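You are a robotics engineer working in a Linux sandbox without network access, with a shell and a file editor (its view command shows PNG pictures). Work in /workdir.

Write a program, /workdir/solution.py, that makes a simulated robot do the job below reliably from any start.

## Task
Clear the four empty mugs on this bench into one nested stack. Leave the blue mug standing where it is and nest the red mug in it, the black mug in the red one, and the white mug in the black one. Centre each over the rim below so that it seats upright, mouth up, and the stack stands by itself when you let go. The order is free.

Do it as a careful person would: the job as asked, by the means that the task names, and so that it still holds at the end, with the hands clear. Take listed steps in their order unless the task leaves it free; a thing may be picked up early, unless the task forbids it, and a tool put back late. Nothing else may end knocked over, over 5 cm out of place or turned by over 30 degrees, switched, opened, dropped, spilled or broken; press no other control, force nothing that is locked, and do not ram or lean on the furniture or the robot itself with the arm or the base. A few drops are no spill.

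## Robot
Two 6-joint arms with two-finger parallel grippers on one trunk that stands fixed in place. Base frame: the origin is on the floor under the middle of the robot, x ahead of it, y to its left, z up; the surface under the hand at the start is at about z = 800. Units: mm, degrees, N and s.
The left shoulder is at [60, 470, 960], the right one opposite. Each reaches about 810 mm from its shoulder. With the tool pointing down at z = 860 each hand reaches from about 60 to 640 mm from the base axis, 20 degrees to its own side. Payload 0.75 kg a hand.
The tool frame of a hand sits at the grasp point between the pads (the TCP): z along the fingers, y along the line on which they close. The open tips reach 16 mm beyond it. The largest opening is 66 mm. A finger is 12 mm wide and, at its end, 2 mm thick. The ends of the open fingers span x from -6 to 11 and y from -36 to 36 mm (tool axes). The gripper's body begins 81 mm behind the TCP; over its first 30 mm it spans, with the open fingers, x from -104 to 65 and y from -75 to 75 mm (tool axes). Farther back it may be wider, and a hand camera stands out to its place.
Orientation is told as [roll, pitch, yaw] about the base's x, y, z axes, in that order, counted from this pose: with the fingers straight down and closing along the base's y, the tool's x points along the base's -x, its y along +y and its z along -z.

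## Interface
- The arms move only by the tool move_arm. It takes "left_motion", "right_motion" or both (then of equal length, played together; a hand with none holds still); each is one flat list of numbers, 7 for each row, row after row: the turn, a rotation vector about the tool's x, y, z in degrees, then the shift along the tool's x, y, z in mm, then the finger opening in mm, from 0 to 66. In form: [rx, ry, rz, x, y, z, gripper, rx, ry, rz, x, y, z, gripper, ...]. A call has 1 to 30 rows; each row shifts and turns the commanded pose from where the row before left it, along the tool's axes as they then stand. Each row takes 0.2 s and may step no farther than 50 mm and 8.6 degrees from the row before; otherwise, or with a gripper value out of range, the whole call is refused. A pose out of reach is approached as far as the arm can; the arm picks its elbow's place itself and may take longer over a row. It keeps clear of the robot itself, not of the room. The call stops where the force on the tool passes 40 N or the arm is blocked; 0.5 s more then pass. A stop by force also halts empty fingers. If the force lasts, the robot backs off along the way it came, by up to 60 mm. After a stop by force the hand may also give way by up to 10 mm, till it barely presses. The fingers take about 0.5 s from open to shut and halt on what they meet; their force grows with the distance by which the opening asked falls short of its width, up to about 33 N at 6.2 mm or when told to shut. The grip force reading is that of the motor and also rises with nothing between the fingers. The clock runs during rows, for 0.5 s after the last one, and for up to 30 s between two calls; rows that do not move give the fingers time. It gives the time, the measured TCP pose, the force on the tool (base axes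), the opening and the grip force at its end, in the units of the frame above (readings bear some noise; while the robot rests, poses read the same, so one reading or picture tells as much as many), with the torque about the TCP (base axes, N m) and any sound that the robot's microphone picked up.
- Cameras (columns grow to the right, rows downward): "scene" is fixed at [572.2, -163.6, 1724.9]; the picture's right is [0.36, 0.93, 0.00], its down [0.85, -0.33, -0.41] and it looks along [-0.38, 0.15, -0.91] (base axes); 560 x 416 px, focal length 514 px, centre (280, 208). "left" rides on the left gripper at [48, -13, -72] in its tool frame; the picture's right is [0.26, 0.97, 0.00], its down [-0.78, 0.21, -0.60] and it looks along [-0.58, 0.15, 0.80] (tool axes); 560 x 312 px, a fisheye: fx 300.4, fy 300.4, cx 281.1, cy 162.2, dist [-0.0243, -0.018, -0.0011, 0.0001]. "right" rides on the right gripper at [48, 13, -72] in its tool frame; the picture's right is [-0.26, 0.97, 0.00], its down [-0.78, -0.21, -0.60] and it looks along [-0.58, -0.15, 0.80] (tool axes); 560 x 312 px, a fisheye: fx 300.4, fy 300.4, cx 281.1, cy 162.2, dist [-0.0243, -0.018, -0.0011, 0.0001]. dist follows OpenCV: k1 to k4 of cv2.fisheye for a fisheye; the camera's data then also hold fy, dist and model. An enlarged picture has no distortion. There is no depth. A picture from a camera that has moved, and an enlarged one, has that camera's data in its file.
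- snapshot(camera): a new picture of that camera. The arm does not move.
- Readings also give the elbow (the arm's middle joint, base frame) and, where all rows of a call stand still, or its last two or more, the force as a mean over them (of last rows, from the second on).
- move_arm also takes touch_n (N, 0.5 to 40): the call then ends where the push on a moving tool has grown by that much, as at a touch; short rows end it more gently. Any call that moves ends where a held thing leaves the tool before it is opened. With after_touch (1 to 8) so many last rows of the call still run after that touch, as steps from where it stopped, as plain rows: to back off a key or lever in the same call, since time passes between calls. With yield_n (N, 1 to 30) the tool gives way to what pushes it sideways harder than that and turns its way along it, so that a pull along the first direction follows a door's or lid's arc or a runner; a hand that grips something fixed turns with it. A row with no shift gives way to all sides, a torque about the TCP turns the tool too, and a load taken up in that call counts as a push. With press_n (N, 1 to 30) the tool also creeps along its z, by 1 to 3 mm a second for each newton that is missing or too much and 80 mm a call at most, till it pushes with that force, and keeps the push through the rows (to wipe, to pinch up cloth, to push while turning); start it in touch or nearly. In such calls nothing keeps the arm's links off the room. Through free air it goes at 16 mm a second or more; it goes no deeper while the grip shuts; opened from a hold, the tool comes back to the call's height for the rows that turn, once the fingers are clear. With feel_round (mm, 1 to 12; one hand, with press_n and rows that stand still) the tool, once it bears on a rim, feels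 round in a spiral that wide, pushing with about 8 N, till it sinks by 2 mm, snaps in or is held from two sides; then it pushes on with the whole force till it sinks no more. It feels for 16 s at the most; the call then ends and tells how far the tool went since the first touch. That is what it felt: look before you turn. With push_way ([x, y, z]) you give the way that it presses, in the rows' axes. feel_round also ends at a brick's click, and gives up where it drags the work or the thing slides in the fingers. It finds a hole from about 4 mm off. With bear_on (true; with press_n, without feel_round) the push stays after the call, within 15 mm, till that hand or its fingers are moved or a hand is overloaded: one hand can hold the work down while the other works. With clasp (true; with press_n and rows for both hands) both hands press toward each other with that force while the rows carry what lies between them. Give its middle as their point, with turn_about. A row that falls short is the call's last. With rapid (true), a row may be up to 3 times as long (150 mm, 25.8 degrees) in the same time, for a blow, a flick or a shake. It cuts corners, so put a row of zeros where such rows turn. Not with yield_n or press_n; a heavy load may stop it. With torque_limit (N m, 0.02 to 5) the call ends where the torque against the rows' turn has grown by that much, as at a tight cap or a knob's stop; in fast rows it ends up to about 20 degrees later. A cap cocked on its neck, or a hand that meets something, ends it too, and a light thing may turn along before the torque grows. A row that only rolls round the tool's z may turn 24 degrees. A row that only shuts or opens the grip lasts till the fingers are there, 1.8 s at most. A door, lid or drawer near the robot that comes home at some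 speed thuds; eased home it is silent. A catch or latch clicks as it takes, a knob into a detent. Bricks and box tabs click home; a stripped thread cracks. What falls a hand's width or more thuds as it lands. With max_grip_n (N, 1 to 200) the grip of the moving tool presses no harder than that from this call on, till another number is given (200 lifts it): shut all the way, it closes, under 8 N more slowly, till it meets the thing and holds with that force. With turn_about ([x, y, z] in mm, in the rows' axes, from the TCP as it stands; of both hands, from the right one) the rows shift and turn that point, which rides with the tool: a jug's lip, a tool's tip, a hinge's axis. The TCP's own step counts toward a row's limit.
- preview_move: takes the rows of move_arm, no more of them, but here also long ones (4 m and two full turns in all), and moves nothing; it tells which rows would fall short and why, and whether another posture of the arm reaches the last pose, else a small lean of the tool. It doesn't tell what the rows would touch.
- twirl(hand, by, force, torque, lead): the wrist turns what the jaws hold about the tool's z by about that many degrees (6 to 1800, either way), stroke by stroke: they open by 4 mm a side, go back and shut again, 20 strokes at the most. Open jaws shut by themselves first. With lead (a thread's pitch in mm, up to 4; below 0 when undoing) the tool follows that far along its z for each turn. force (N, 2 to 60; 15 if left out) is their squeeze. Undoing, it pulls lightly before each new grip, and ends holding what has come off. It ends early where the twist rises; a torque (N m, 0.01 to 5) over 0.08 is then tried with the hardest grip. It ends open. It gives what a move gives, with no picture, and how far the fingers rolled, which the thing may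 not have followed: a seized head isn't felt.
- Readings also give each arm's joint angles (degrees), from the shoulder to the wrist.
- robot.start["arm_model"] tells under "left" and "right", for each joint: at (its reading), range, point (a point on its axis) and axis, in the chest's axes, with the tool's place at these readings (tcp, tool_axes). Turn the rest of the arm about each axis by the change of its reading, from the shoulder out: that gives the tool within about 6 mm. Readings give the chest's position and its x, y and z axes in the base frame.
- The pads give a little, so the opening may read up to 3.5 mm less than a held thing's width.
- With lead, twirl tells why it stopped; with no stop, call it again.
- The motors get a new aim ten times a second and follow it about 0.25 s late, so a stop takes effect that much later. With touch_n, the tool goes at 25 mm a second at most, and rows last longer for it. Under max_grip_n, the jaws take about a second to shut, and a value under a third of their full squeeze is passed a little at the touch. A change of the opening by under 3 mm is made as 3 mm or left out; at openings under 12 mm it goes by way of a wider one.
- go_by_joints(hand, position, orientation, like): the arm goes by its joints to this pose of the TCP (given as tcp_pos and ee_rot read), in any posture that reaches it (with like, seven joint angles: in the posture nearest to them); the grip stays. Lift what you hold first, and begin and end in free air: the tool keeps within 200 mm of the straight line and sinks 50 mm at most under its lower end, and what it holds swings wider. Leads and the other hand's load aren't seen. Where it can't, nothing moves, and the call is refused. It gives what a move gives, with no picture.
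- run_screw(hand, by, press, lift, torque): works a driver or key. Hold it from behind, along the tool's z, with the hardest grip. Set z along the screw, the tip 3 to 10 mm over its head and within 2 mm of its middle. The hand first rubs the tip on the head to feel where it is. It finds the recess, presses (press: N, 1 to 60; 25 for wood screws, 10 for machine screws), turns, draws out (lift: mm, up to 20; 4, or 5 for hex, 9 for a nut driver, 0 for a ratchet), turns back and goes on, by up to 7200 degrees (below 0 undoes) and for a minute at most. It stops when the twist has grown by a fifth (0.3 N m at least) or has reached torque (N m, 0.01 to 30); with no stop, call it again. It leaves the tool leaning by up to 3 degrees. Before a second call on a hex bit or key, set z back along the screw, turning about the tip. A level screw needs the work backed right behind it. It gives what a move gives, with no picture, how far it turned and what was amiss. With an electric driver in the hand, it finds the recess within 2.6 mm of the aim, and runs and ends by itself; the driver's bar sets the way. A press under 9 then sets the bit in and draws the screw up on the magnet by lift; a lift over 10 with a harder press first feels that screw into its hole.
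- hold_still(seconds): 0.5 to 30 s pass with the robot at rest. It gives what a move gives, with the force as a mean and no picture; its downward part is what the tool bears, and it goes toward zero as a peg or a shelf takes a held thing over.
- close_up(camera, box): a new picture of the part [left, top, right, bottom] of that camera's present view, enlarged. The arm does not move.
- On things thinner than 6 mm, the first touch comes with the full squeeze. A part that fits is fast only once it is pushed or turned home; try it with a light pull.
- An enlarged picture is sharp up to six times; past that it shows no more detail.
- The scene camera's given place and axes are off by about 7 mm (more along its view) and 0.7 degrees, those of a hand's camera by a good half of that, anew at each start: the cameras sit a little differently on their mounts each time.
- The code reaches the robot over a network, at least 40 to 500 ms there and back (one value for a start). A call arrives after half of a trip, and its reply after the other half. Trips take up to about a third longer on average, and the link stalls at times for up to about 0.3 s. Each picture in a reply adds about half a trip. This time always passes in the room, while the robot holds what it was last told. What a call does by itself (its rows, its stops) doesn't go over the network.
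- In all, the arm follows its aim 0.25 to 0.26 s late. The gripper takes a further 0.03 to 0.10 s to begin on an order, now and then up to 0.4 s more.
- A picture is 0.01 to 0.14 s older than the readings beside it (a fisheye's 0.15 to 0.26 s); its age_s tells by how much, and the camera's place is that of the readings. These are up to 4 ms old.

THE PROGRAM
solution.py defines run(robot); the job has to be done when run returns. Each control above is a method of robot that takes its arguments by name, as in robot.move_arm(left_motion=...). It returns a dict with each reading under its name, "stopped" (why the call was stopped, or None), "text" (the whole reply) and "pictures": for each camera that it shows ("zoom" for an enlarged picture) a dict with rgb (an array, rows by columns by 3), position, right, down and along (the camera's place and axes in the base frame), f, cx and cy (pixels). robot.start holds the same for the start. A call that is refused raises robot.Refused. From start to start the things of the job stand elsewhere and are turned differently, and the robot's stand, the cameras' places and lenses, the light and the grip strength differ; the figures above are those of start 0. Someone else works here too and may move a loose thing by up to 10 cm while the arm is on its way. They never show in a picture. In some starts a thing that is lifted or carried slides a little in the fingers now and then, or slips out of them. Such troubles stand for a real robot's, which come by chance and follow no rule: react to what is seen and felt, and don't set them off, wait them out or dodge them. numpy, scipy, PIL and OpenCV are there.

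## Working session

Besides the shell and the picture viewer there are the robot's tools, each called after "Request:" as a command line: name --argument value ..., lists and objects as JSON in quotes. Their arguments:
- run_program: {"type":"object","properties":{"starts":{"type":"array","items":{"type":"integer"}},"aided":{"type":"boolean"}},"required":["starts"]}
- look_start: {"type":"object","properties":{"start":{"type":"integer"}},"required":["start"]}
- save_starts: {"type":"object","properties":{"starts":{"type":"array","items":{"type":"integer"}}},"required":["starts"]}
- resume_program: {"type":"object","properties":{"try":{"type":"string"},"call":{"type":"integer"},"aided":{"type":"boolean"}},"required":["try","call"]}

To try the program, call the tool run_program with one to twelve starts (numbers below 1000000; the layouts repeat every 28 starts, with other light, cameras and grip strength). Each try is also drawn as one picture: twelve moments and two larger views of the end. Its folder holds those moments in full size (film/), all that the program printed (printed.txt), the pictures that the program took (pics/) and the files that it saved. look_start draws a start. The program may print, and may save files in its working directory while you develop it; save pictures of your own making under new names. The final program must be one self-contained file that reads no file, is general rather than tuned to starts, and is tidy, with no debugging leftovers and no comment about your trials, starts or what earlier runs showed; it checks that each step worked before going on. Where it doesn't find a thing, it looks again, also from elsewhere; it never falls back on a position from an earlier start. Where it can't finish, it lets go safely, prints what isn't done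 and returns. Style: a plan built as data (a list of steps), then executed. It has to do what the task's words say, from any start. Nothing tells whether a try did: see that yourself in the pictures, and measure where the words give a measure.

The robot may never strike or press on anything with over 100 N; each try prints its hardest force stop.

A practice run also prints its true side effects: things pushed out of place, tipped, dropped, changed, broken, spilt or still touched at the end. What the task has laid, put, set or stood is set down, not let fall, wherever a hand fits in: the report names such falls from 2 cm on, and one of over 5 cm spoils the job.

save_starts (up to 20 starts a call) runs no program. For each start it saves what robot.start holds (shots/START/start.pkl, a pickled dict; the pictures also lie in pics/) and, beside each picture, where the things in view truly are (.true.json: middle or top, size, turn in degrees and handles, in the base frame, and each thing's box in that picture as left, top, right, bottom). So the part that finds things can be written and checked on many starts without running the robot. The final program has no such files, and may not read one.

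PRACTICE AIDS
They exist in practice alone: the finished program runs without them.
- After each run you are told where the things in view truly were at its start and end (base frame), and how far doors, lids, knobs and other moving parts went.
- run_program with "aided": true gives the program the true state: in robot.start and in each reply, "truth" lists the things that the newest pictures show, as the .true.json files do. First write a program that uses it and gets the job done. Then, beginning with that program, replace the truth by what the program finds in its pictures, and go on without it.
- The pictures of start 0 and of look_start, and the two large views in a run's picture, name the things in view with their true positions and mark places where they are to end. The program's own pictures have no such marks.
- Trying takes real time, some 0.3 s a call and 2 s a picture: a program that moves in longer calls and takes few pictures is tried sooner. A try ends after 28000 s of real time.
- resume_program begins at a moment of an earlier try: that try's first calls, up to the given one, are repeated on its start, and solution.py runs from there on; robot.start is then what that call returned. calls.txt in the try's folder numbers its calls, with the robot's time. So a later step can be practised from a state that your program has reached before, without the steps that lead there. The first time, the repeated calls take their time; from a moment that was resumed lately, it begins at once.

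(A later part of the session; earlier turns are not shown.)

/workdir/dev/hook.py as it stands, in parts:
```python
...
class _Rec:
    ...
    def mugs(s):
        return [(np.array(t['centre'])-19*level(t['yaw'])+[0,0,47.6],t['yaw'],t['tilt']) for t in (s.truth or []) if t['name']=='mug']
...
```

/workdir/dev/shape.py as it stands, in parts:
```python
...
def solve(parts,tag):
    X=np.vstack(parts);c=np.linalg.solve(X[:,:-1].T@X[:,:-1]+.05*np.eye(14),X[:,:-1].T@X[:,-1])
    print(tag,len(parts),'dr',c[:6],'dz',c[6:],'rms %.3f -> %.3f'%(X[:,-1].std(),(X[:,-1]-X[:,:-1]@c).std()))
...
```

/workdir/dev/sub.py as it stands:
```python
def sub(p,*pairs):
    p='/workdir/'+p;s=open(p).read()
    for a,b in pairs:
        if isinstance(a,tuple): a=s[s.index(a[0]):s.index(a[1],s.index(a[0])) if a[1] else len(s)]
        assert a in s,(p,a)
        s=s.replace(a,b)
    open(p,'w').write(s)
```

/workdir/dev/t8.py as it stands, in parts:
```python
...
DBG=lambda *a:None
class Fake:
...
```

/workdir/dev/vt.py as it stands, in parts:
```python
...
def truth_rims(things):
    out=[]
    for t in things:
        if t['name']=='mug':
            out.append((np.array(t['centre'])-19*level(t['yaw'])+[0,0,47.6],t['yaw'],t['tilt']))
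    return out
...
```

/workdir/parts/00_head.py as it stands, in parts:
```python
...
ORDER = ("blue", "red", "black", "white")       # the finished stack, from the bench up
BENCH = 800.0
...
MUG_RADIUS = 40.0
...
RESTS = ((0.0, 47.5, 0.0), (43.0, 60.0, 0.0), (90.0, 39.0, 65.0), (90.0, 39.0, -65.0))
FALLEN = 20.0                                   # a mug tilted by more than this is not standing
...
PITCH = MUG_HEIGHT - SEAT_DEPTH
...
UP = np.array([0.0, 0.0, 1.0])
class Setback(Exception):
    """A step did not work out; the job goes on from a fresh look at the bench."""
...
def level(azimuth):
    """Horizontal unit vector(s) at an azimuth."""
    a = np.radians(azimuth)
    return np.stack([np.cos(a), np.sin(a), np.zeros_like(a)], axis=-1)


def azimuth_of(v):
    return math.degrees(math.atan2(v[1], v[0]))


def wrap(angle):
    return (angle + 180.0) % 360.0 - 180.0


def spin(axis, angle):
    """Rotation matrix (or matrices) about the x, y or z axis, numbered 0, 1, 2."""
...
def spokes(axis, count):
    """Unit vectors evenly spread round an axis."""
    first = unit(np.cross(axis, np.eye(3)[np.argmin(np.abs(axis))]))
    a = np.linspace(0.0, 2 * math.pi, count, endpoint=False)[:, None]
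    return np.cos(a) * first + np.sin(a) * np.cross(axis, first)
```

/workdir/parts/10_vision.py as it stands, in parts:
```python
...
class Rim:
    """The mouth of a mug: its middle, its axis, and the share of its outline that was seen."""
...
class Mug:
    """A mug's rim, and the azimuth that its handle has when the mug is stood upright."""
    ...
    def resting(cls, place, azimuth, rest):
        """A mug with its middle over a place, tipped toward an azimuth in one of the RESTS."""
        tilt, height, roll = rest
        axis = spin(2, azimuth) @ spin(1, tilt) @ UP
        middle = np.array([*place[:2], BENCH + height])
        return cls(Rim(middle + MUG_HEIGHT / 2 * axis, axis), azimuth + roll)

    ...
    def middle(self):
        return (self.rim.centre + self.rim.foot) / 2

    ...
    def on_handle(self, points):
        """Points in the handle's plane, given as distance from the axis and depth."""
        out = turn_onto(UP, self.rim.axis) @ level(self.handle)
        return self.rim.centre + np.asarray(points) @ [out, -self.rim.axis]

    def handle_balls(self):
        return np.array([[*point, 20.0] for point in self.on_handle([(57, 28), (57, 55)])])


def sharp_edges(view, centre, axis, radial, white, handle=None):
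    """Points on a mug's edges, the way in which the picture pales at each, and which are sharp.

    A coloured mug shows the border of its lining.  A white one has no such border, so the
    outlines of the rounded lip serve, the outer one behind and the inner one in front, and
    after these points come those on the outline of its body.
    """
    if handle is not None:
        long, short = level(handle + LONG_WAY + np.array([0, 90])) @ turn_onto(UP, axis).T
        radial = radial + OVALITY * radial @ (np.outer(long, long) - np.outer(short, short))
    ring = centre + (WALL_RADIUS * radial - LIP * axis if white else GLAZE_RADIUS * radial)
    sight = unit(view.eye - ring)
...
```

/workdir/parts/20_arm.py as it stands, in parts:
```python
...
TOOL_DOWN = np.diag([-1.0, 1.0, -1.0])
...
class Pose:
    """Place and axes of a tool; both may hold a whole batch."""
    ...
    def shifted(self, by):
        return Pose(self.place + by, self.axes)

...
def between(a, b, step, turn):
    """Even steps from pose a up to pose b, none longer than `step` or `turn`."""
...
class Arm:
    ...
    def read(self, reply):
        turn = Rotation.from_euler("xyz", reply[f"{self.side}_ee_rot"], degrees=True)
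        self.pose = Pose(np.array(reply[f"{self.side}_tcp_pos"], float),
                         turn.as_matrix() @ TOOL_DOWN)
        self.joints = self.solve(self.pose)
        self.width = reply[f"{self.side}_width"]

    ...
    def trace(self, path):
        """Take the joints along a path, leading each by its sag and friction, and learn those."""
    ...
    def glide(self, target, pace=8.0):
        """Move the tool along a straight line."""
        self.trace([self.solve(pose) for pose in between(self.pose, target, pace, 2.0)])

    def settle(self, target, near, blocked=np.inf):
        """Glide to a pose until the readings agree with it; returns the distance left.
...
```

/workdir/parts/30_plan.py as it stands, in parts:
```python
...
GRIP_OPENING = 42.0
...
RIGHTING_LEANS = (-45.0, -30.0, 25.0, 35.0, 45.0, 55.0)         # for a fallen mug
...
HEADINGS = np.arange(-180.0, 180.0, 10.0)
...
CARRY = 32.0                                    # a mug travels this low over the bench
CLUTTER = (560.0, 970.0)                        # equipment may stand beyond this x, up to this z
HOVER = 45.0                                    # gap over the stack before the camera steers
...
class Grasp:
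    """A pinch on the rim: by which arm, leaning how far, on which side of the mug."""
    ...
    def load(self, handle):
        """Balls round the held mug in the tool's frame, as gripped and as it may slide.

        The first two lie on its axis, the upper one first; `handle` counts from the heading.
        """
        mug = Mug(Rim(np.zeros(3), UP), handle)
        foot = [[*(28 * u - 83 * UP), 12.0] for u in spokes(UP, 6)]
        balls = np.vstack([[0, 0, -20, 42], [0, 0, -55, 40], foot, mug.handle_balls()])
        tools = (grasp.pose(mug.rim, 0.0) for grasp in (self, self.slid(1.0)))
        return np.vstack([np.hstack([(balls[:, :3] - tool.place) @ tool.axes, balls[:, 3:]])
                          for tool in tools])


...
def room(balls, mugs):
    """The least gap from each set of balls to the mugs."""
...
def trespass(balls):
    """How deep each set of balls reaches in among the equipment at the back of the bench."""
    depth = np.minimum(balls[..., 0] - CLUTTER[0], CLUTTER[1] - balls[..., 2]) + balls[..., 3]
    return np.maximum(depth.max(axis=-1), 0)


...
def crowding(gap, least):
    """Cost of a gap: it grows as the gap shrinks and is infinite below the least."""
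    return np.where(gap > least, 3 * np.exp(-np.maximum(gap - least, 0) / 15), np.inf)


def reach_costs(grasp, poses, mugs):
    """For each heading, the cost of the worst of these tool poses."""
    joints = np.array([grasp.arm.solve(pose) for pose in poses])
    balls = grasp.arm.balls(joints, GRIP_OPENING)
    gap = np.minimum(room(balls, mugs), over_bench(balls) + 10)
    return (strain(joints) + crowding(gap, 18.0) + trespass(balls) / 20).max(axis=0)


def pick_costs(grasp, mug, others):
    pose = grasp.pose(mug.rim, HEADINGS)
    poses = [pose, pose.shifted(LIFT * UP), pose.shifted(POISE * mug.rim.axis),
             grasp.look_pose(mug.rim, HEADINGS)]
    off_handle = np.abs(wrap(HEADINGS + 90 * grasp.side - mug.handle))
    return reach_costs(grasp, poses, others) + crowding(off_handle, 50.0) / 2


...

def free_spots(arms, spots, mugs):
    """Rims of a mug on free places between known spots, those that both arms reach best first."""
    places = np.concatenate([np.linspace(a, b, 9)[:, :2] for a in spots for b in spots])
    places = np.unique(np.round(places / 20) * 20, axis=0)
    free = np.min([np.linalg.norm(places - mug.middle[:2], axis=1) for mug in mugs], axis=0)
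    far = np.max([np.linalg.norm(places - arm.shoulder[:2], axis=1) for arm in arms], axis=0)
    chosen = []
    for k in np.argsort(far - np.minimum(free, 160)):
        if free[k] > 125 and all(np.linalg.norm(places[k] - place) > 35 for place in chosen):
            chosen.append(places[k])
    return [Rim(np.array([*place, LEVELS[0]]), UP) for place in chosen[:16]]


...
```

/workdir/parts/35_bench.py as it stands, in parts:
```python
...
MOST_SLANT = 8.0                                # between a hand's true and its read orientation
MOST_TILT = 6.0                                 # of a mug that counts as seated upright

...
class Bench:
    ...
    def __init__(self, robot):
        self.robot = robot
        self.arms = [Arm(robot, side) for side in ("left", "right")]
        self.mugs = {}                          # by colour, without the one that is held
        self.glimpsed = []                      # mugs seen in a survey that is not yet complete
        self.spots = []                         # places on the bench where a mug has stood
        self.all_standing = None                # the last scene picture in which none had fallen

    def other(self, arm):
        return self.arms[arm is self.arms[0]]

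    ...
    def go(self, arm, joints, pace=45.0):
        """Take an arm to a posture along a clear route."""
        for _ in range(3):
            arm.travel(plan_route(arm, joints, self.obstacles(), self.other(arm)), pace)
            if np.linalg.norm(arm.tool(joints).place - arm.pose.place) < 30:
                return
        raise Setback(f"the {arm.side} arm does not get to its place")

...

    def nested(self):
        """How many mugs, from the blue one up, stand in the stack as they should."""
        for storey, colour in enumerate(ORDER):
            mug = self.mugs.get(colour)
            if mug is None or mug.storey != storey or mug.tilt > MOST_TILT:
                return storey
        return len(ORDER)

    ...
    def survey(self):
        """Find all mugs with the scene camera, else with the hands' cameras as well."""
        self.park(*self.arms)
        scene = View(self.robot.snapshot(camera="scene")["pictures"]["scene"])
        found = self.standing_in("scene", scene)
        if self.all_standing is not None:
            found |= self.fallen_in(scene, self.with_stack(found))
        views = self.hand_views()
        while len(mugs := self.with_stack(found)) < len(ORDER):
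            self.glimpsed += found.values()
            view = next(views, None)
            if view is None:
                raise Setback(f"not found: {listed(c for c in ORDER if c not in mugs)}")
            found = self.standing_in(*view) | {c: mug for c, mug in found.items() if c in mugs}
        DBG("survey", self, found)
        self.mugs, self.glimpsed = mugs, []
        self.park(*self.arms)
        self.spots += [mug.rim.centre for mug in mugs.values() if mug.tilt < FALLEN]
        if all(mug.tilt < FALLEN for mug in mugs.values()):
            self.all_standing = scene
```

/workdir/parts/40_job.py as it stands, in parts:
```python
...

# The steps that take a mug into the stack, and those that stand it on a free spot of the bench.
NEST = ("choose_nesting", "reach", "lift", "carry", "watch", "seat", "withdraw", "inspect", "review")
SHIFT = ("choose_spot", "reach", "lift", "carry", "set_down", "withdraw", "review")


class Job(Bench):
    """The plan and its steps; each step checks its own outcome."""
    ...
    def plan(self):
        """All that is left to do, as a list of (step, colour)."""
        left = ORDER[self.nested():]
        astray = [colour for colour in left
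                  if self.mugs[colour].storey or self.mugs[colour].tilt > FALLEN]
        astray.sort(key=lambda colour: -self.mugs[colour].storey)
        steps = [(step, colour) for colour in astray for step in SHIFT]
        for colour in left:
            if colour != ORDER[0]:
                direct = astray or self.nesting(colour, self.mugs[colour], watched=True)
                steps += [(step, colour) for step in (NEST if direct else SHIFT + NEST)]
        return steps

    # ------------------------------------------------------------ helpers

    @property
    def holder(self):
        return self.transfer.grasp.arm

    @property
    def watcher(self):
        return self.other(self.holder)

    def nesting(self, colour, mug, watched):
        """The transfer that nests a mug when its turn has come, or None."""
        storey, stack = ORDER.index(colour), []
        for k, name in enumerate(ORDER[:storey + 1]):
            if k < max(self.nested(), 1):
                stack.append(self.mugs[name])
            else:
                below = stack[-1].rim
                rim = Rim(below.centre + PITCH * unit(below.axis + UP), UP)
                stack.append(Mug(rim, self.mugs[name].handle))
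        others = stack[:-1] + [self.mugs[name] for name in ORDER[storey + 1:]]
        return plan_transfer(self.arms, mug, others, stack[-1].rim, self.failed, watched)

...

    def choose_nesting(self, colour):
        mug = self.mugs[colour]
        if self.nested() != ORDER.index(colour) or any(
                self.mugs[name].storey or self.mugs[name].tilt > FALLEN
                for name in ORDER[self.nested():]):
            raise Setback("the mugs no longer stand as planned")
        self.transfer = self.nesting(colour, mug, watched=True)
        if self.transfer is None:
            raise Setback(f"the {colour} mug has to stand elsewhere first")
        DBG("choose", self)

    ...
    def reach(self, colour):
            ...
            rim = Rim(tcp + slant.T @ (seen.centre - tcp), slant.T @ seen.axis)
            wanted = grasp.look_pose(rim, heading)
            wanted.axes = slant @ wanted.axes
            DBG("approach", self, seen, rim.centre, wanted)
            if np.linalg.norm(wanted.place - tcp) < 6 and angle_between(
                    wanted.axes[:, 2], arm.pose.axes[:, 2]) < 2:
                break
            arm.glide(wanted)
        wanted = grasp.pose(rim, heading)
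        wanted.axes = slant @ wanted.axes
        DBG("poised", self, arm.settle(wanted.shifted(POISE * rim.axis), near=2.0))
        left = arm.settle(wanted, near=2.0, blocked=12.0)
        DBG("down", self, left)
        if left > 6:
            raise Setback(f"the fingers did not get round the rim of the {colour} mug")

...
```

```bash
cd /workdir; cat > /tmp/e.py <<'E'
exec(open('/workdir/dev/sub.py').read())
sub('parts/10_vision.py',
('''    def handle_balls(self):
        return np.array([[*point, 20.0] for point in self.on_handle([(57, 28), (57, 55)])])
''','''    def handle_balls(self):
        return np.array([[*point, 20.0] for point in self.on_handle([(57, 28), (57, 55)])])

    def balls(self):
        """Balls (x, y, z, radius) that cover it; the first two lie on its axis, the upper first."""
        ends = [[*(self.rim.centre + 28 * spoke - depth * self.rim.axis), 12.0]
                for depth in (8, 83) for spoke in spokes(self.rim.axis, 6)]
        body = [[*point, MUG_RADIUS] for point in self.on_handle([(0, 30), (0, 55)])]
        return np.vstack([body, ends, self.handle_balls()])

    def swung(self, pivot, angle):
        turn = spin(2, angle)
        return Mug(Rim(pivot + turn @ (self.rim.centre - pivot), turn @ self.rim.axis),
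                   self.handle + angle)
'''))
sub('parts/30_plan.py',
(('''        """Balls round the held mug in the tool's frame, as gripped''','''        tools = (grasp.pose(mug.rim, 0.0)'''),
'''        """Balls round the held mug in the tool's frame, as gripped and as it may slide."""
        mug = Mug(Rim(np.zeros(3), UP), handle)
        balls = mug.balls()
'''),
('''def reach_costs(grasp, poses, mugs):
    """For each heading, the cost of the worst of these tool poses."""
    joints = np.array([grasp.arm.solve(pose) for pose in poses])
    balls = grasp.arm.balls(joints, GRIP_OPENING)
''','''def reach_costs(arm, poses, mugs, opening=GRIP_OPENING):
    """For each heading, the cost of the worst of these tool poses."""
    joints = np.array([arm.solve(pose) for pose in poses])
    balls = arm.balls(joints, opening)
'''),
('reach_costs(grasp, poses','reach_costs(grasp.arm, poses'),
('''def free_spots(''','''def righting_cost(arms, mug, others):
    """Cost of the easiest grasp of a fallen mug."""
    return min(pick_costs(Grasp(*choice), mug, others).min()
               for choice in itertools.product(arms, RIGHTING_LEANS, (1, -1)))


def plan_push(arms, mug, others, front):
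    """Arm and poses for shut fingers to swing a fallen mug round toward a grasp, or None.

    Pushed sideways near one end, it turns about the other.  It has to stay behind x = `front`.
    """
    options = []
    tight = min(room(mug.balls(), others) - 4, 15.0)
    for end, sense in itertools.product((1, -1), repeat=2):
        out = end * level(azimuth_of(mug.rim.axis))
        way = sense * np.cross(UP, out)
        pivot = np.array([*mug.middle[:2], PUSH_HEIGHT]) - 30 * out
        lever = 57 * out - (MUG_RADIUS + 8) * way
        places = [pivot + lever - 25 * way + OVER_FALLEN * UP, pivot + lever - 25 * way]
        for angle in sense * np.arange(0.0, 91.0, 15.0):
            balls = mug.swung(pivot, angle).balls()
            if (room(balls, others) < tight or trespass(balls) > trespass(mug.balls()) + 10
                    or balls[:2, 0].mean() < min(front, mug.middle[0] - 5)):
                break
            places.append(pivot + spin(2, angle) @ lever)
            if abs(angle) < 30:
                continue
            outcome = np.mean([min(righting_cost(arms, mug.swung(pivot, angle + more), others), 15)
                               for more in (-12, 12)]) + abs(angle) / 45
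            for arm, lean in itertools.product(arms, (0.0, 20.0)):
                axes = spin(2, HEADINGS) @ spin(1, -lean) @ TOOL_DOWN
                poses = [Pose(place, axes) for place in [*places, places[-1] + OVER_FALLEN * UP]]
                cost = reach_costs(arm, poses, others, 0.0) + crowding(
                    room(arm.balls(arm.solve(poses[1]), 0.0), [mug]), 12.0) + lean / 20
                path = [Pose(place, axes[np.argmin(cost)]) for place in places]
                options.append((outcome + cost.min(), arm, path))
    cost, *push = min(options, key=lambda option: option[0], default=[np.inf])
    return push if np.isfinite(cost) else None


def free_spots('''),
('''CLUTTER = (''','''PUSH_HEIGHT = BENCH + 48.0                      # the fingertips pass over a fallen mug's handle
OVER_FALLEN = 80.0                              # from there, this takes them clear of the mug
CLUTTER = ('''))
sub('parts/35_bench.py',
('''        self.all_standing = None  ''','''        self.errors = [np.zeros(3)]             # of the scene camera, as the hands have found them
        self.all_standing = None  '''),
('''    def nested(self):''','''    @property
    def scene_error(self):
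        return np.median(self.errors, axis=0)

    def align(self, miss, goal):
        """Learn from how far a mug stood off its known place, and correct all known places."""
        before = self.scene_error
        if np.linalg.norm(before + miss) < MOST_SCENE_ERROR:
            self.errors.append(before + miss)
        for rim in (goal, *(mug.rim for mug in self.mugs.values())):
            rim.centre = rim.centre + self.scene_error - before

    def nested(self):'''),
('''["pictures"]["scene"])''','''["pictures"]["scene"], self.scene_error)'''),
('''MOST_TILT =''','''MOST_SCENE_ERROR = 40.0                         # a mug that stands farther off has been moved
MOST_TILT ='''))
sub('parts/40_job.py',
('''        wanted = grasp.pose(rim, heading)
''','''        self.align((rim.centre - self.mugs[colour].rim.centre) * [1, 1, 0], self.transfer.goal)
        wanted = grasp.pose(rim, heading)
'''),
('''        steps = [(step, colour) for colour in astray for step in SHIFT]
''','''        steps = []
        for colour in astray:
            awkward = self.mugs[colour].tilt > FALLEN and righting_cost(
                self.arms, self.mugs[colour], self.others(colour)) == np.inf
            steps += [(step, colour) for step in (SWING + SHIFT if awkward else SHIFT)]
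'''),
('''    def nesting(self, colour''','''    def others(self, colour):
        return [mug for name, mug in self.mugs.items() if name != colour]

    def nesting(self, colour'''),
('''        mug = self.mugs[colour]
        others = [other for other in self.mugs.values() if other is not mug]
        options = []
''','''        mug, others, options = self.mugs[colour], self.others(colour), []
'''),
('''# The steps that take a mug into the stack, and those that stand it on a free spot of the bench.
''','''# The steps that take a mug into the stack, those that stand it on a free spot of the bench,
# and those that turn a fallen mug so that its mouth can be reached.
'''),
('''"set_down", "withdraw", "review")
''','''"set_down", "withdraw", "review")
SWING = ("push", "look_again")
'''),
('''    def choose_nesting(self''','''    def push(self, colour):
        front = min(spot[0] for spot in self.spots)
        push = plan_push(self.arms, self.mugs[colour], self.others(colour), front)
        if push is None:
            raise Setback(f"there is no room to turn the {colour} mug")
        arm, (over, beside, *arc) = push
        DBG("push", self, arm.side, beside.place, arc[-1].place, len(arc))
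        arm.opening = 0.0
        self.go(arm, arm.solve(over))
        try:
            if arm.settle(beside, near=4.0, blocked=15.0) > 10:
                raise Setback(f"the fingers did not get down beside the {colour} mug")
            arm.trace([arm.solve(pose) for a, b in itertools.pairwise([beside, *arc, arc[-2]])
                       for pose in between(a, b, 5.0, 2.0)])
        finally:
            arm.glide(arm.pose.shifted(OVER_FALLEN * UP))

    def look_again(self, colour):
        before = self.mugs[colour].rim
        self.survey()
        if np.linalg.norm(self.mugs[colour].rim.foot - before.foot) + np.linalg.norm(
                self.mugs[colour].rim.centre - before.centre) < 15:
            raise Setback(f"the {colour} mug has not turned")

    def choose_nesting(self'''))
E
python /tmp/e.py; cat > dev/pushtest.py <<'E'
exec(open('/workdir/dev/t8.py').read().split('for s in map')[0])
from multiprocessing import Pool
def one(s):
    st=pickle.load(open(f'/workdir/shots/{s%28}/start.pkl','rb'));job=Job(Fake(st))
    T=truth_rims(json.load(open(f'/workdir/shots/{s%28}/pics/000_scene.true.json'))['things'])
    job.mugs={c:Mug(Rim(t[0],UP),t[1]) for c,t in zip(C,T)};front=min(t[0][0] for t in T)
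    rng=np.random.default_rng(s);k=rng.integers(1,4);c=ORDER[k];b=job.mugs['blue']
    for i in range(1,k): job.mugs[ORDER[i]]=Mug(Rim(b.rim.centre+i*PITCH*UP,UP),rng.uniform(0,360))
    O=job.others(c)
    while True:
        m=Mug.resting(job.mugs[c].middle+.3*(b.middle-job.mugs[c].middle)+rng.normal(0,45,3),rng.uniform(0,360),RESTS[rng.integers(2,4)])
        if front-30<m.middle[0]<540 and room(m.balls(),O)>0: break
    o='%d %s %s az%d gap%d'%(s,c,m.middle[:2].astype(int),azimuth_of(m.rim.axis),room(m.balls(),O));t0=time.time()
    for n in range(4):
        rc=righting_cost(job.arms,m,O)
        if np.isfinite(rc): return n,o+' ok %.0f %.0fs'%(rc,time.time()-t0)
        p=plan_push(job.arms,m,O,front)
        if p is None: return -1,o+' NOPUSH'
        P=[q.place for q in p[1][2:]];ang=wrap(azimuth_of(P[2]-P[1])-azimuth_of(P[1]-P[0]));pv=P[0][:2]+np.linalg.solve(np.eye(2)-spin(2,ang)[:2,:2],(P[1]-P[0])[:2])
        m=m.swung(np.array([*pv,0]),ang*(len(P)-1));o+=' > %s%d'%(p[0].side[0],ang*(len(P)-1))
    return -2,o+' STUCK'
with Pool(2) as P: R=P.map(one,range(int(sys.argv[1]),int(sys.argv[2])),1)
print(np.unique([r[0] for r in R],return_counts=True));print('\n'.join(r[1] for r in R if r[0] not in(0,1)))
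E
time python dev/pushtest.py 0 112
```

```text
(array([-2, -1,  0,  1,  2]), array([ 1, 32, 67, 11,  1]))
1 black [473  -3] az152 gap26 NOPUSH
5 white [ 340 -165] az21 gap85 NOPUSH
7 white [369 -98] az1 gap75 NOPUSH
9 black [428 -49] az157 gap11 > r29 > r-30 > r29 > r-30 STUCK
13 white [ 289 -173] az103 gap44 NOPUSH
18 white [ 388 -197] az9 gap36 NOPUSH
19 black [437 -33] az-101 gap33 NOPUSH
20 white [ 373 -180] az35 gap16 NOPUSH
24 black [416  62] az-143 gap39 > l-30 > l29 NOPUSH
25 black [ 417 -126] az69 gap6 NOPUSH
28 black [ 427 -117] az118 gap1 NOPUSH
31 black [467 -87] az14 gap43 NOPUSH
38 red [375 180] az-59 gap34 NOPUSH
40 black [393  12] az-96 gap12 NOPUSH
43 black [451 -58] az80 gap1 NOPUSH
44 white [ 440 -259] az58 gap20 > r29 NOPUSH
49 red [486 143] az-123 gap27 NOPUSH
50 white [ 342 -142] az23 gap17 NOPUSH
52 white [ 371 -143] az143 gap8 NOPUSH
58 black [508  15] az-26 gap26 > l30 NOPUSH
62 black [ 432 -182] az7 gap1 NOPUSH
63 black [495  85] az-3 gap57 > l-30 > l-29 > l30 NOPUSH
68 black [442 -49] az-110 gap47 NOPUSH
70 black [439 -84] az164 gap43 NOPUSH
72 white [ 313 -359] az-153 gap132 NOPUSH
73 white [ 314 -241] az37 gap55 > r89 > r44 ok 2 9s
75 black [437  13] az-89 gap33 NOPUSH
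78 white [ 355 -185] az136 gap49 > r-29 > r-29 > r-30 NOPUSH
85 white [ 366 -145] az51 gap17 > r30 NOPUSH
88 black [458  25] az21 gap25 > l-45 > l30 NOPUSH
89 white [ 350 -112] az54 gap25 NOPUSH
91 white [386 -50] az102 gap16 NOPUSH
96 white [ 279 -207] az33 gap46 NOPUSH
102 black [480 -45] az166 gap31 NOPUSH
real	3m27.043s
user	6m8.007s
sys	0m17.169s
```

```bash
cd /workdir; wc -l parts/*.py; cat parts/00_head.py; cat parts/30_plan.py
```

```text
   95 parts/00_head.py
  227 parts/10_vision.py
   93 parts/15_mugs.py
   72 parts/17_fallen.py
  279 parts/20_arm.py
  331 parts/30_plan.py
  165 parts/35_bench.py
  375 parts/40_job.py
 1637 total
"""Nest the red, the black and the white mug on the blue one.

One hand pinches a mug's rim and carries it over the stack.  The camera of the other hand
measures both rims and steers the mug until it is centred, upright and seated.
Lengths are in mm, angles in degrees, places in the base frame.
"""
import itertools
import math
from dataclasses import dataclass, replace

import cv2
import numpy as np
from scipy.ndimage import gaussian_filter1d, map_coordinates, maximum_filter
from scipy.spatial.transform import Rotation

ORDER = ("blue", "red", "black", "white")       # the finished stack, from the bench up

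BENCH = 800.0
MUG_HEIGHT = 95.0
MUG_RADIUS = 40.0
LIP = 2.25                                      # half the wall: radius of the rounded lip
WALL_RADIUS = MUG_RADIUS - LIP
FOOT_RADIUS = 34.5
GLAZE_RADIUS = 38.3                             # where the cream lining meets the colour
OVALITY, LONG_WAY = 0.0062, -55.0               # the mouth is a little longer this way from the handle
# The outer wall and the handle's middle line: distance from the mug's axis, depth below the rim.
FLANK = np.linspace([39.6, 9.0], [38.3, 78.0], 24)
HANDLE_ARCH = np.array([[47, 13], [50, 12.5], [53, 13], [56, 14], [59, 15.5], [62, 18],
                        [65, 21], [68, 25], [70, 30]], float)
HANDLE_LOOP = np.array([[40, 15], *HANDLE_ARCH, [73, 40], [72, 51], [66, 63], [56, 71], [40, 75]])
# How a mug can come to rest: its tilt, the height of its middle, its handle's turn from underneath.
RESTS = ((0.0, 47.5, 0.0), (43.0, 60.0, 0.0), (90.0, 39.0, 65.0), (90.0, 39.0, -65.0))
FALLEN = 20.0                                   # a mug tilted by more than this is not standing
SEAT_DEPTH = 4.5                                # of a nested foot below the rim that holds it
PITCH = MUG_HEIGHT - SEAT_DEPTH
LEVELS = BENCH + MUG_HEIGHT + PITCH * np.arange(len(ORDER))     # of the rims in the stack

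UP = np.array([0.0, 0.0, 1.0])


class Setback(Exception):
    """A step did not work out; the job goes on from a fresh look at the bench."""


# ---------------------------------------------------------------- geometry

def unit(v):
    return v / np.linalg.norm(v, axis=-1, keepdims=True)


def level(azimuth):
    """Horizontal unit vector(s) at an azimuth."""
    a = np.radians(azimuth)
    return np.stack([np.cos(a), np.sin(a), np.zeros_like(a)], axis=-1)


def azimuth_of(v):
    return math.degrees(math.atan2(v[1], v[0]))


def wrap(angle):
    return (angle + 180.0) % 360.0 - 180.0


def spin(axis, angle):
    """Rotation matrix (or matrices) about the x, y or z axis, numbered 0, 1, 2."""
    a = np.radians(angle)
    i, j = (axis + 1) % 3, (axis + 2) % 3
    m = np.zeros(np.shape(a) + (3, 3))
    m[..., axis, axis] = 1.0
    m[..., i, i] = m[..., j, j] = np.cos(a)
    m[..., j, i] = np.sin(a)
    m[..., i, j] = -np.sin(a)
    return m


def angle_between(a, b):
    return math.degrees(math.atan2(np.linalg.norm(np.cross(a, b)), a @ b))


def turn_onto(a, b):
    """The smallest rotation (or rotations) that takes direction a to direction b."""
    normal = np.cross(a, b)
    sine = np.linalg.norm(normal, axis=-1, keepdims=True)
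    turn = normal / (sine + 1e-12) * np.arctan2(sine, np.sum(a * b, axis=-1, keepdims=True))
    return Rotation.from_rotvec(turn.reshape(-1, 3)).as_matrix().reshape(*turn.shape, 3)


def spokes(axis, count):
    """Unit vectors evenly spread round an axis."""
    first = unit(np.cross(axis, np.eye(3)[np.argmin(np.abs(axis))]))
    a = np.linspace(0.0, 2 * math.pi, count, endpoint=False)[:, None]
    return np.cos(a) * first + np.sin(a) * np.cross(axis, first)


# ---------------------------------------------------------------- planning

# By the hand's lean: how far the TCP lies ahead of the mug's axis, aside of it and below the rim.
# A leaning finger spans a chord of the mouth, which has to be short and centred.
PINCHES = {-45: (-3.5, 35.2, 6.5), -30: (-3.5, 36.0, 12.0), 15: (5.0, 37.3, 12.0),
           25: (5.0, 36.8, 12.0), 35: (6.5, 36.0, 10.5), 45: (7.5, 35.2, 8.0), 55: (6.0, 35.2, 2.0)}
GRIP_OPENING = 42.0
LEANS = (15.0, 25.0, 35.0, 45.0)                # the hand leans back to reach far and high
RIGHTING_LEANS = (-45.0, -30.0, 25.0, 35.0, 45.0, 55.0)         # for a fallen mug
SETTLED_LEAN = 20.0                             # a mug that slides turns till no more lean is left
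HEADINGS = np.arange(-180.0, 180.0, 10.0)
LIFT = 60.0                                     # takes the fingers off a rim
POISE = 38.0                                    # leaves their tips just short of it
CARRY = 32.0                                    # a mug travels this low over the bench
PUSH_HEIGHT = BENCH + 48.0                      # the fingertips pass over a fallen mug's handle
OVER_FALLEN = 80.0                              # from there, this takes them clear of the mug
CLUTTER = (560.0, 970.0)                        # equipment may stand beyond this x, up to this z
HOVER = 45.0                                    # gap over the stack before the camera steers
ASIDE = 100.0                                   # a mug waits there while the stack is measured


@dataclass
class Grasp:
    """A pinch on the rim: by which arm, leaning how far, on which side of the mug."""
    arm: Arm
    lean: float
    side: int

    def slid(self, share):
        """The grasp when the mug has turned in the fingers by a share of what it may."""
        settled = np.clip(self.lean, -SETTLED_LEAN, SETTLED_LEAN)
        return replace(self, lean=self.lean + share * (settled - self.lean))

    def pose(self, rim, heading):
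        axes = spin(2, heading) @ spin(1, -self.lean) @ TOOL_DOWN
        ahead, aside, depth = (np.interp(self.lean, list(PINCHES), column)
                               for column in zip(*PINCHES.values()))
        offset = ahead * level(heading) + self.side * aside * axes[..., 1] - depth * UP
        tipped = turn_onto(UP, rim.axis)
        return Pose(rim.centre + offset @ tipped.T, tipped @ axes)

    def look_pose(self, rim, heading):
        """A pose short of the rim from which the hand's camera sees all of it."""
        back = LIFT * UP - np.interp(self.lean, (-55, 15, 55), (-62, 26, 56)) * level(heading)
        return self.pose(rim, heading).shifted(back @ turn_onto(UP, rim.axis).T)

    def aside(self, rim):
        return ASIDE * unit((self.arm.shoulder - rim.centre) * [1, 1, 0])

    def wait_pose(self, rim, heading):
        return self.pose(rim, heading).shifted(HOVER * UP + self.aside(rim))

    def held_centre(self, tool):
        """Where the middle of the rim is if it sits in the fingers as meant."""
        meant = self.pose(Rim(np.zeros(3), UP), 0.0)
        return tool.place - tool.axes @ meant.axes.T @ meant.place

    def load(self, handle):
        """Balls round the held mug in the tool's frame, as gripped and as it may slide."""
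        mug = Mug(Rim(np.zeros(3), UP), handle)
        balls = mug.balls()
        tools = (grasp.pose(mug.rim, 0.0) for grasp in (self, self.slid(1.0)))
        return np.vstack([np.hstack([(balls[:, :3] - tool.place) @ tool.axes, balls[:, 3:]])
                          for tool in tools])


@dataclass
class Transfer:
    """How a mug gets from its place to a goal, and the posture of the arm that watches."""
    cost: float
    grasp: Grasp
    pick_heading: float
    goal: Rim
    goal_heading: float
    watch_posture: np.ndarray | None

    def moved(self, mug):
        return Mug(Rim(self.goal.centre, UP), mug.handle + self.goal_heading - self.pick_heading)


def gap_between(balls, others):
    """The least gap from each set of balls to another set."""
    apart = np.linalg.norm(balls[..., :, None, :3] - others[:, :3], axis=-1)
    return (apart - balls[..., 3:] - others[:, 3]).min(axis=(-1, -2))


def over_bench(balls):
    return (balls[..., 2] - balls[..., 3] - BENCH).min(axis=-1)


def room(balls, mugs):
    """The least gap from each set of balls to the mugs."""
    gap = np.full(balls.shape[:-2], np.inf)
    for mug in mugs:
        local = (balls[..., :3] - mug.middle) @ turn_onto(UP, mug.rim.axis)
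        out = np.linalg.norm(local[..., :2], axis=-1) - MUG_RADIUS
        over = np.abs(local[..., 2]) - MUG_HEIGHT / 2
        body = np.hypot(np.maximum(out, 0), np.maximum(over, 0)) + np.minimum(
            np.maximum(out, over), 0)
        gap = np.min([gap, (body - balls[..., 3]).min(axis=-1),
                      gap_between(balls, mug.handle_balls())], axis=0)
    return gap


def trespass(balls):
    """How deep each set of balls reaches in among the equipment at the back of the bench."""
    depth = np.minimum(balls[..., 0] - CLUTTER[0], CLUTTER[1] - balls[..., 2]) + balls[..., 3]
    return np.maximum(depth.max(axis=-1), 0)


def strain(joints):
    """Cost of a posture: it grows toward the joints' limits and is infinite beyond them."""
    spare = np.minimum(joints - JOINT_LOW, JOINT_HIGH - joints)
    cost = 3 * np.exp(-np.maximum(spare, 0) / [10, 8, 12, 20, 8, 15]).sum(axis=-1)
    return np.where(spare.min(axis=-1) > 0, cost, np.inf)


def crowding(gap, least):
    """Cost of a gap: it grows as the gap shrinks and is infinite below the least."""
    return np.where(gap > least, 3 * np.exp(-np.maximum(gap - least, 0) / 15), np.inf)


def reach_costs(arm, poses, mugs, opening=GRIP_OPENING):
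    """For each heading, the cost of the worst of these tool poses."""
    joints = np.array([arm.solve(pose) for pose in poses])
    balls = arm.balls(joints, opening)
    gap = np.minimum(room(balls, mugs), over_bench(balls) + 10)
    return (strain(joints) + crowding(gap, 18.0) + trespass(balls) / 20).max(axis=0)


def pick_costs(grasp, mug, others):
    pose = grasp.pose(mug.rim, HEADINGS)
    poses = [pose, pose.shifted(LIFT * UP), pose.shifted(POISE * mug.rim.axis),
             grasp.look_pose(mug.rim, HEADINGS)]
    off_handle = np.abs(wrap(HEADINGS + 90 * grasp.side - mug.handle))
    return reach_costs(grasp.arm, poses, others) + crowding(off_handle, 50.0) / 2


def place_costs(grasp, goal, others, handle):
    """For each heading, the cost of standing a mug at a goal; `handle` counts from the heading."""
    pose = grasp.pose(goal, HEADINGS)
    poses = [pose, pose.shifted(LIFT * UP), grasp.slid(0.4).pose(goal, HEADINGS)]
    handles = np.array([Mug(goal, heading + handle).handle_balls() for heading in HEADINGS])
    beside = [mug for mug in others if mug.middle[2] > goal.foot[2]]
    return reach_costs(grasp.arm, poses, others) + crowding(room(handles, beside), 20.0)


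def hidden_share(eyes, points, balls, size):
    """For each eye, the share of the points hidden by the balls, scaled by `size`."""
    rays = points - eyes[:, None]
    length = np.linalg.norm(rays, axis=-1, keepdims=True)
    to_ball = balls[..., :3] - eyes[:, None]
    along = np.clip((rays / length) @ np.swapaxes(to_ball, -1, -2), 0, length)
    miss = np.sum(to_ball ** 2, axis=-1)[:, None] - 2 * along * (
        (rays / length) @ np.swapaxes(to_ball, -1, -2)) + along ** 2
    return np.any(miss < (size * balls[..., None, :, 3]) ** 2, axis=-1).mean(axis=1)


def plan_watch(watcher, grasp, load, heading, goal, mugs):
    """Cost and joints of the best posture from which to watch a rim come down to its goal."""
    centre = goal.centre
    azimuth, dip, distance, roll = (v.ravel() for v in np.meshgrid(
        np.arange(-165.0, 180.0, 15.0), (38.0, 45.0, 52.0), (240.0, 280.0, 320.0),
        np.arange(-150.0, 151.0, 30.0)))
    joints = watcher.solve(watcher.aimed(centre, azimuth, dip, distance, roll))
    cost = strain(joints) / 2 + np.abs(dip - 45) / 15 + (distance - 240) / 80 + np.abs(roll) / 200
    joints, cost = joints[np.isfinite(cost)], cost[np.isfinite(cost)]
    if not len(cost):
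        return np.inf, None
    balls = watcher.balls(joints, OPEN)
    eyes = watcher.tool(joints).carry(watcher.camera.place[None])[:, 0]
    seat = grasp.pose(goal, heading)
    seated, raised, waiting = (
        grasp.arm.balls(grasp.arm.solve(pose), GRIP_OPENING, held) for pose, held in (
            (seat, ()), (seat.shifted(LIFT * UP), ()), (grasp.wait_pose(goal, heading), load)))
    cost += crowding(gap_between(balls, np.vstack([seated, raised, waiting])), 45.0)
    cost += crowding(room(balls, mugs), 40.0) + trespass(balls) / 20
    rim = centre + GLAZE_RADIUS * spokes(UP, 36)
    rims = np.vstack([rim - PITCH * UP, rim, rim + HOVER * UP])
    cost += 20 * hidden_share(eyes, rim, seated, 0.85)
    cost += 20 * hidden_share(eyes, rim - PITCH * UP, waiting, 1.2)
    cost += 25 * hidden_share(eyes, rims, balls[:, :2 * len(FINGER_BALLS)], 1.3)
    return cost.min(), joints[np.argmin(cost)]


def plan_lookout(arm, target, mugs):
    """Joints that point a hand's camera at a target from well above the mugs, or None."""
    azimuth, dip, roll = (v.ravel() for v in np.meshgrid(
        np.arange(-90.0, 91.0, 15.0), (45.0, 55.0, 65.0), np.arange(-150.0, 181.0, 30.0)))
    joints = arm.solve(arm.aimed(target, azimuth, dip, 380.0, roll))
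    balls = arm.balls(joints, OPEN)
    cost = strain(joints) + crowding(room(balls, mugs), 50.0) + crowding(over_bench(balls), 190.0)
    return joints[np.argmin(cost)] if np.isfinite(cost.min()) else None


def plan_transfer(arms, mug, others, goal, failed, watched):
    """The best way to take a mug to a goal, or None; grasps that have failed count as worse."""
    options = []
    leans = RIGHTING_LEANS if mug.tilt > FALLEN else LEANS
    for (arm, other), lean, side in itertools.product((arms, arms[::-1]), leans, (1, -1)):
        grasp = Grasp(arm, lean, side)
        pick = pick_costs(grasp, mug, others)
        pick_heading = HEADINGS[np.argmin(pick)]
        place = place_costs(grasp, goal, others, mug.handle - pick_heading)
        cost = pick.min() + abs(lean) / 15 + 2 * failed.count(grasp)
        options += [(cost + place[k], grasp, other, pick_heading, HEADINGS[k])
                    for k in np.argsort(place)[:5]]
    best = None
    for cost, grasp, other, pick_heading, goal_heading in sorted(options, key=lambda o: o[0]):
        limit = best.cost if best else np.inf
        if cost >= limit:
            break
        extra, posture = 0.0, None
        if watched:
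            load = grasp.load(mug.handle - pick_heading)
            extra, posture = plan_watch(other, grasp, load, goal_heading, goal, others)
        if cost + extra < limit:
            best = Transfer(cost + extra, grasp, pick_heading, goal, goal_heading, posture)
    return best


def righting_cost(arms, mug, others):
    """Cost of the easiest grasp of a fallen mug."""
    return min(pick_costs(Grasp(*choice), mug, others).min()
               for choice in itertools.product(arms, RIGHTING_LEANS, (1, -1)))


def plan_push(arms, mug, others, front):
    """Arm and poses for shut fingers to swing a fallen mug round toward a grasp, or None.

    Pushed sideways near one end, it turns about the other.  It has to stay behind x = `front`.
    """
    options = []
    tight = min(room(mug.balls(), others) - 4, 15.0)
    for end, sense in itertools.product((1, -1), repeat=2):
        out = end * level(azimuth_of(mug.rim.axis))
        way = sense * np.cross(UP, out)
        pivot = np.array([*mug.middle[:2], PUSH_HEIGHT]) - 30 * out
        lever = 57 * out - (MUG_RADIUS + 8) * way
        places = [pivot + lever - 25 * way + OVER_FALLEN * UP, pivot + lever - 25 * way]
        for angle in sense * np.arange(0.0, 91.0, 15.0):
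            balls = mug.swung(pivot, angle).balls()
            if (room(balls, others) < tight or trespass(balls) > trespass(mug.balls()) + 10
                    or balls[:2, 0].mean() < min(front, mug.middle[0] - 5)):
                break
            places.append(pivot + spin(2, angle) @ lever)
            if abs(angle) < 30:
                continue
            outcome = np.mean([min(righting_cost(arms, mug.swung(pivot, angle + more), others), 15)
                               for more in (-12, 12)]) + abs(angle) / 45
            for arm, lean in itertools.product(arms, (0.0, 20.0)):
                axes = spin(2, HEADINGS) @ spin(1, -lean) @ TOOL_DOWN
                poses = [Pose(place, axes) for place in [*places, places[-1] + OVER_FALLEN * UP]]
                cost = reach_costs(arm, poses, others, 0.0) + crowding(
                    room(arm.balls(arm.solve(poses[1]), 0.0), [mug]), 12.0) + lean / 20
                path = [Pose(place, axes[np.argmin(cost)]) for place in places]
                options.append((outcome + cost.min(), arm, path))
    cost, *push = min(options, key=lambda option: option[0], default=[np.inf])
    return push if np.isfinite(cost) else None


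def free_spots(arms, spots, mugs):
    """Rims of a mug on free places between known spots, those that both arms reach best first."""
    places = np.concatenate([np.linspace(a, b, 9)[:, :2] for a in spots for b in spots])
    places = np.unique(np.round(places / 20) * 20, axis=0)
    free = np.min([np.linalg.norm(places - mug.middle[:2], axis=1) for mug in mugs], axis=0)
    far = np.max([np.linalg.norm(places - arm.shoulder[:2], axis=1) for arm in arms], axis=0)
    chosen = []
    for k in np.argsort(far - np.minimum(free, 160)):
        if free[k] > 125 and all(np.linalg.norm(places[k] - place) > 35 for place in chosen):
            chosen.append(places[k])
    return [Rim(np.array([*place, LEVELS[0]]), UP) for place in chosen[:16]]


def rate_routes(arm, corners, mugs, other_arm):
    """Costs of routes through joint waypoints; infinite for one that may touch something."""
    path = np.concatenate([np.linspace(corners[:, k], corners[:, k + 1], 8, axis=1)
                           for k in range(corners.shape[1] - 1)], axis=1)
    balls = arm.balls(path, arm.opening, arm.load)
    other_balls = other_arm.balls(other_arm.joints, other_arm.opening, other_arm.load)
    gap = np.min([room(balls, mugs), over_bench(balls) + 30,
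                  gap_between(balls, other_balls) - 15], axis=0)
    tools = arm.tool(path)
    # Near its ends a route may be as tight as they are.
    from_ends = np.linalg.norm(tools.place[:, :, None] - tools.place[:, None, [0, -1]], axis=-1)
    end_gaps = gap[:, None, [0, -1]]
    wanted = np.minimum((end_gaps + 0.25 * from_ends).min(axis=-1), 55.0)
    least = np.minimum((end_gaps + 0.05 * from_ends).min(axis=-1) - 8, 22.0)
    outside = np.maximum(JOINT_LOW - corners, corners - JOINT_HIGH)[:, 1:-1].max(axis=(1, 2))
    cost = (np.abs(np.diff(path, axis=1)).max(axis=2).sum(axis=1) + 20 * np.maximum(outside, 0)
            + 8 * np.maximum(wanted - gap, 0).max(axis=1) + 4 * trespass(balls).max(axis=1))
    if len(arm.load):                           # keep it upright, and low in case it slips
        steps = np.linalg.norm(np.diff(tools.place, axis=1), axis=-1)
        axis = tools.axes[:, 1:] @ arm.load_axis
        cost += np.sum(steps * (np.degrees(np.arccos(np.clip(axis[..., 2], -1, 1))) / 40
                                + (tools.place[:, 1:, 2] - LEVELS[0]) / 150), axis=1)
    return cost + 1e4 * np.maximum(least - gap, 0).max(axis=1), np.all(gap >= least, axis=1)


def plan_route(arm, goal, mugs, other_arm):
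    """Joint waypoints to a posture, clear of the mugs and the other arm: a random search."""
    rng = np.random.default_rng(arm.routes)
    arm.routes += 1
    count, vias = 160, 3
    start, end = arm.pose.place, arm.tool(goal).place
    share = np.sort(rng.uniform(0, 1, (count, vias, 1)), axis=1)
    place = start + share * (end - start)
    if len(arm.load):
        place[:count // 2, :2, 2], place[:count // 2, 2, 2] = min(start[2], end[2]), end[2]
    place += rng.uniform([-130, -130, 0], [90, 130, 230], (count, 1, 3)) * rng.uniform(
        0, 1, (count, 1, 3)) ** [1, 1, 2]
    share[0, :, 0] = np.linspace(0, 1, vias + 2)[1:-1]
    place[0] = arm.tool(arm.joints + share[0] * (goal - arm.joints)).place
    for scatter in (50.0, 30.0, 15.0, 0.0):
        axes = arm.tool(arm.joints + share * (goal - arm.joints)).axes
        if len(arm.load):
            axes = turn_onto(axes @ arm.load_axis, UP) @ axes
        ends = [np.broadcast_to(joints, (count, 1, 6)) for joints in (arm.joints, goal)]
        corners = np.concatenate([ends[0], arm.solve(Pose(place, axes)), ends[1]], axis=1)
        cost, clear = rate_routes(arm, corners, mugs, other_arm)
        best = np.argmin(cost)
        if clear[best] and cost[best] < np.abs(goal - arm.joints).max() + 25:
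            break
        vary = rng.normal(0, scatter, (count, vias, 4)) * (rng.uniform(0, 1, (count, vias, 4)) < 0.5)
        vary[0] = 0
        place, share = place[best] + vary[..., :3], np.clip(share[best] + vary[..., 3:] / 300, 0, 1)
    if not clear[best]:
        raise Setback(f"there is no clear way for the {arm.side} arm")
    return list(corners[best, 1:])
```

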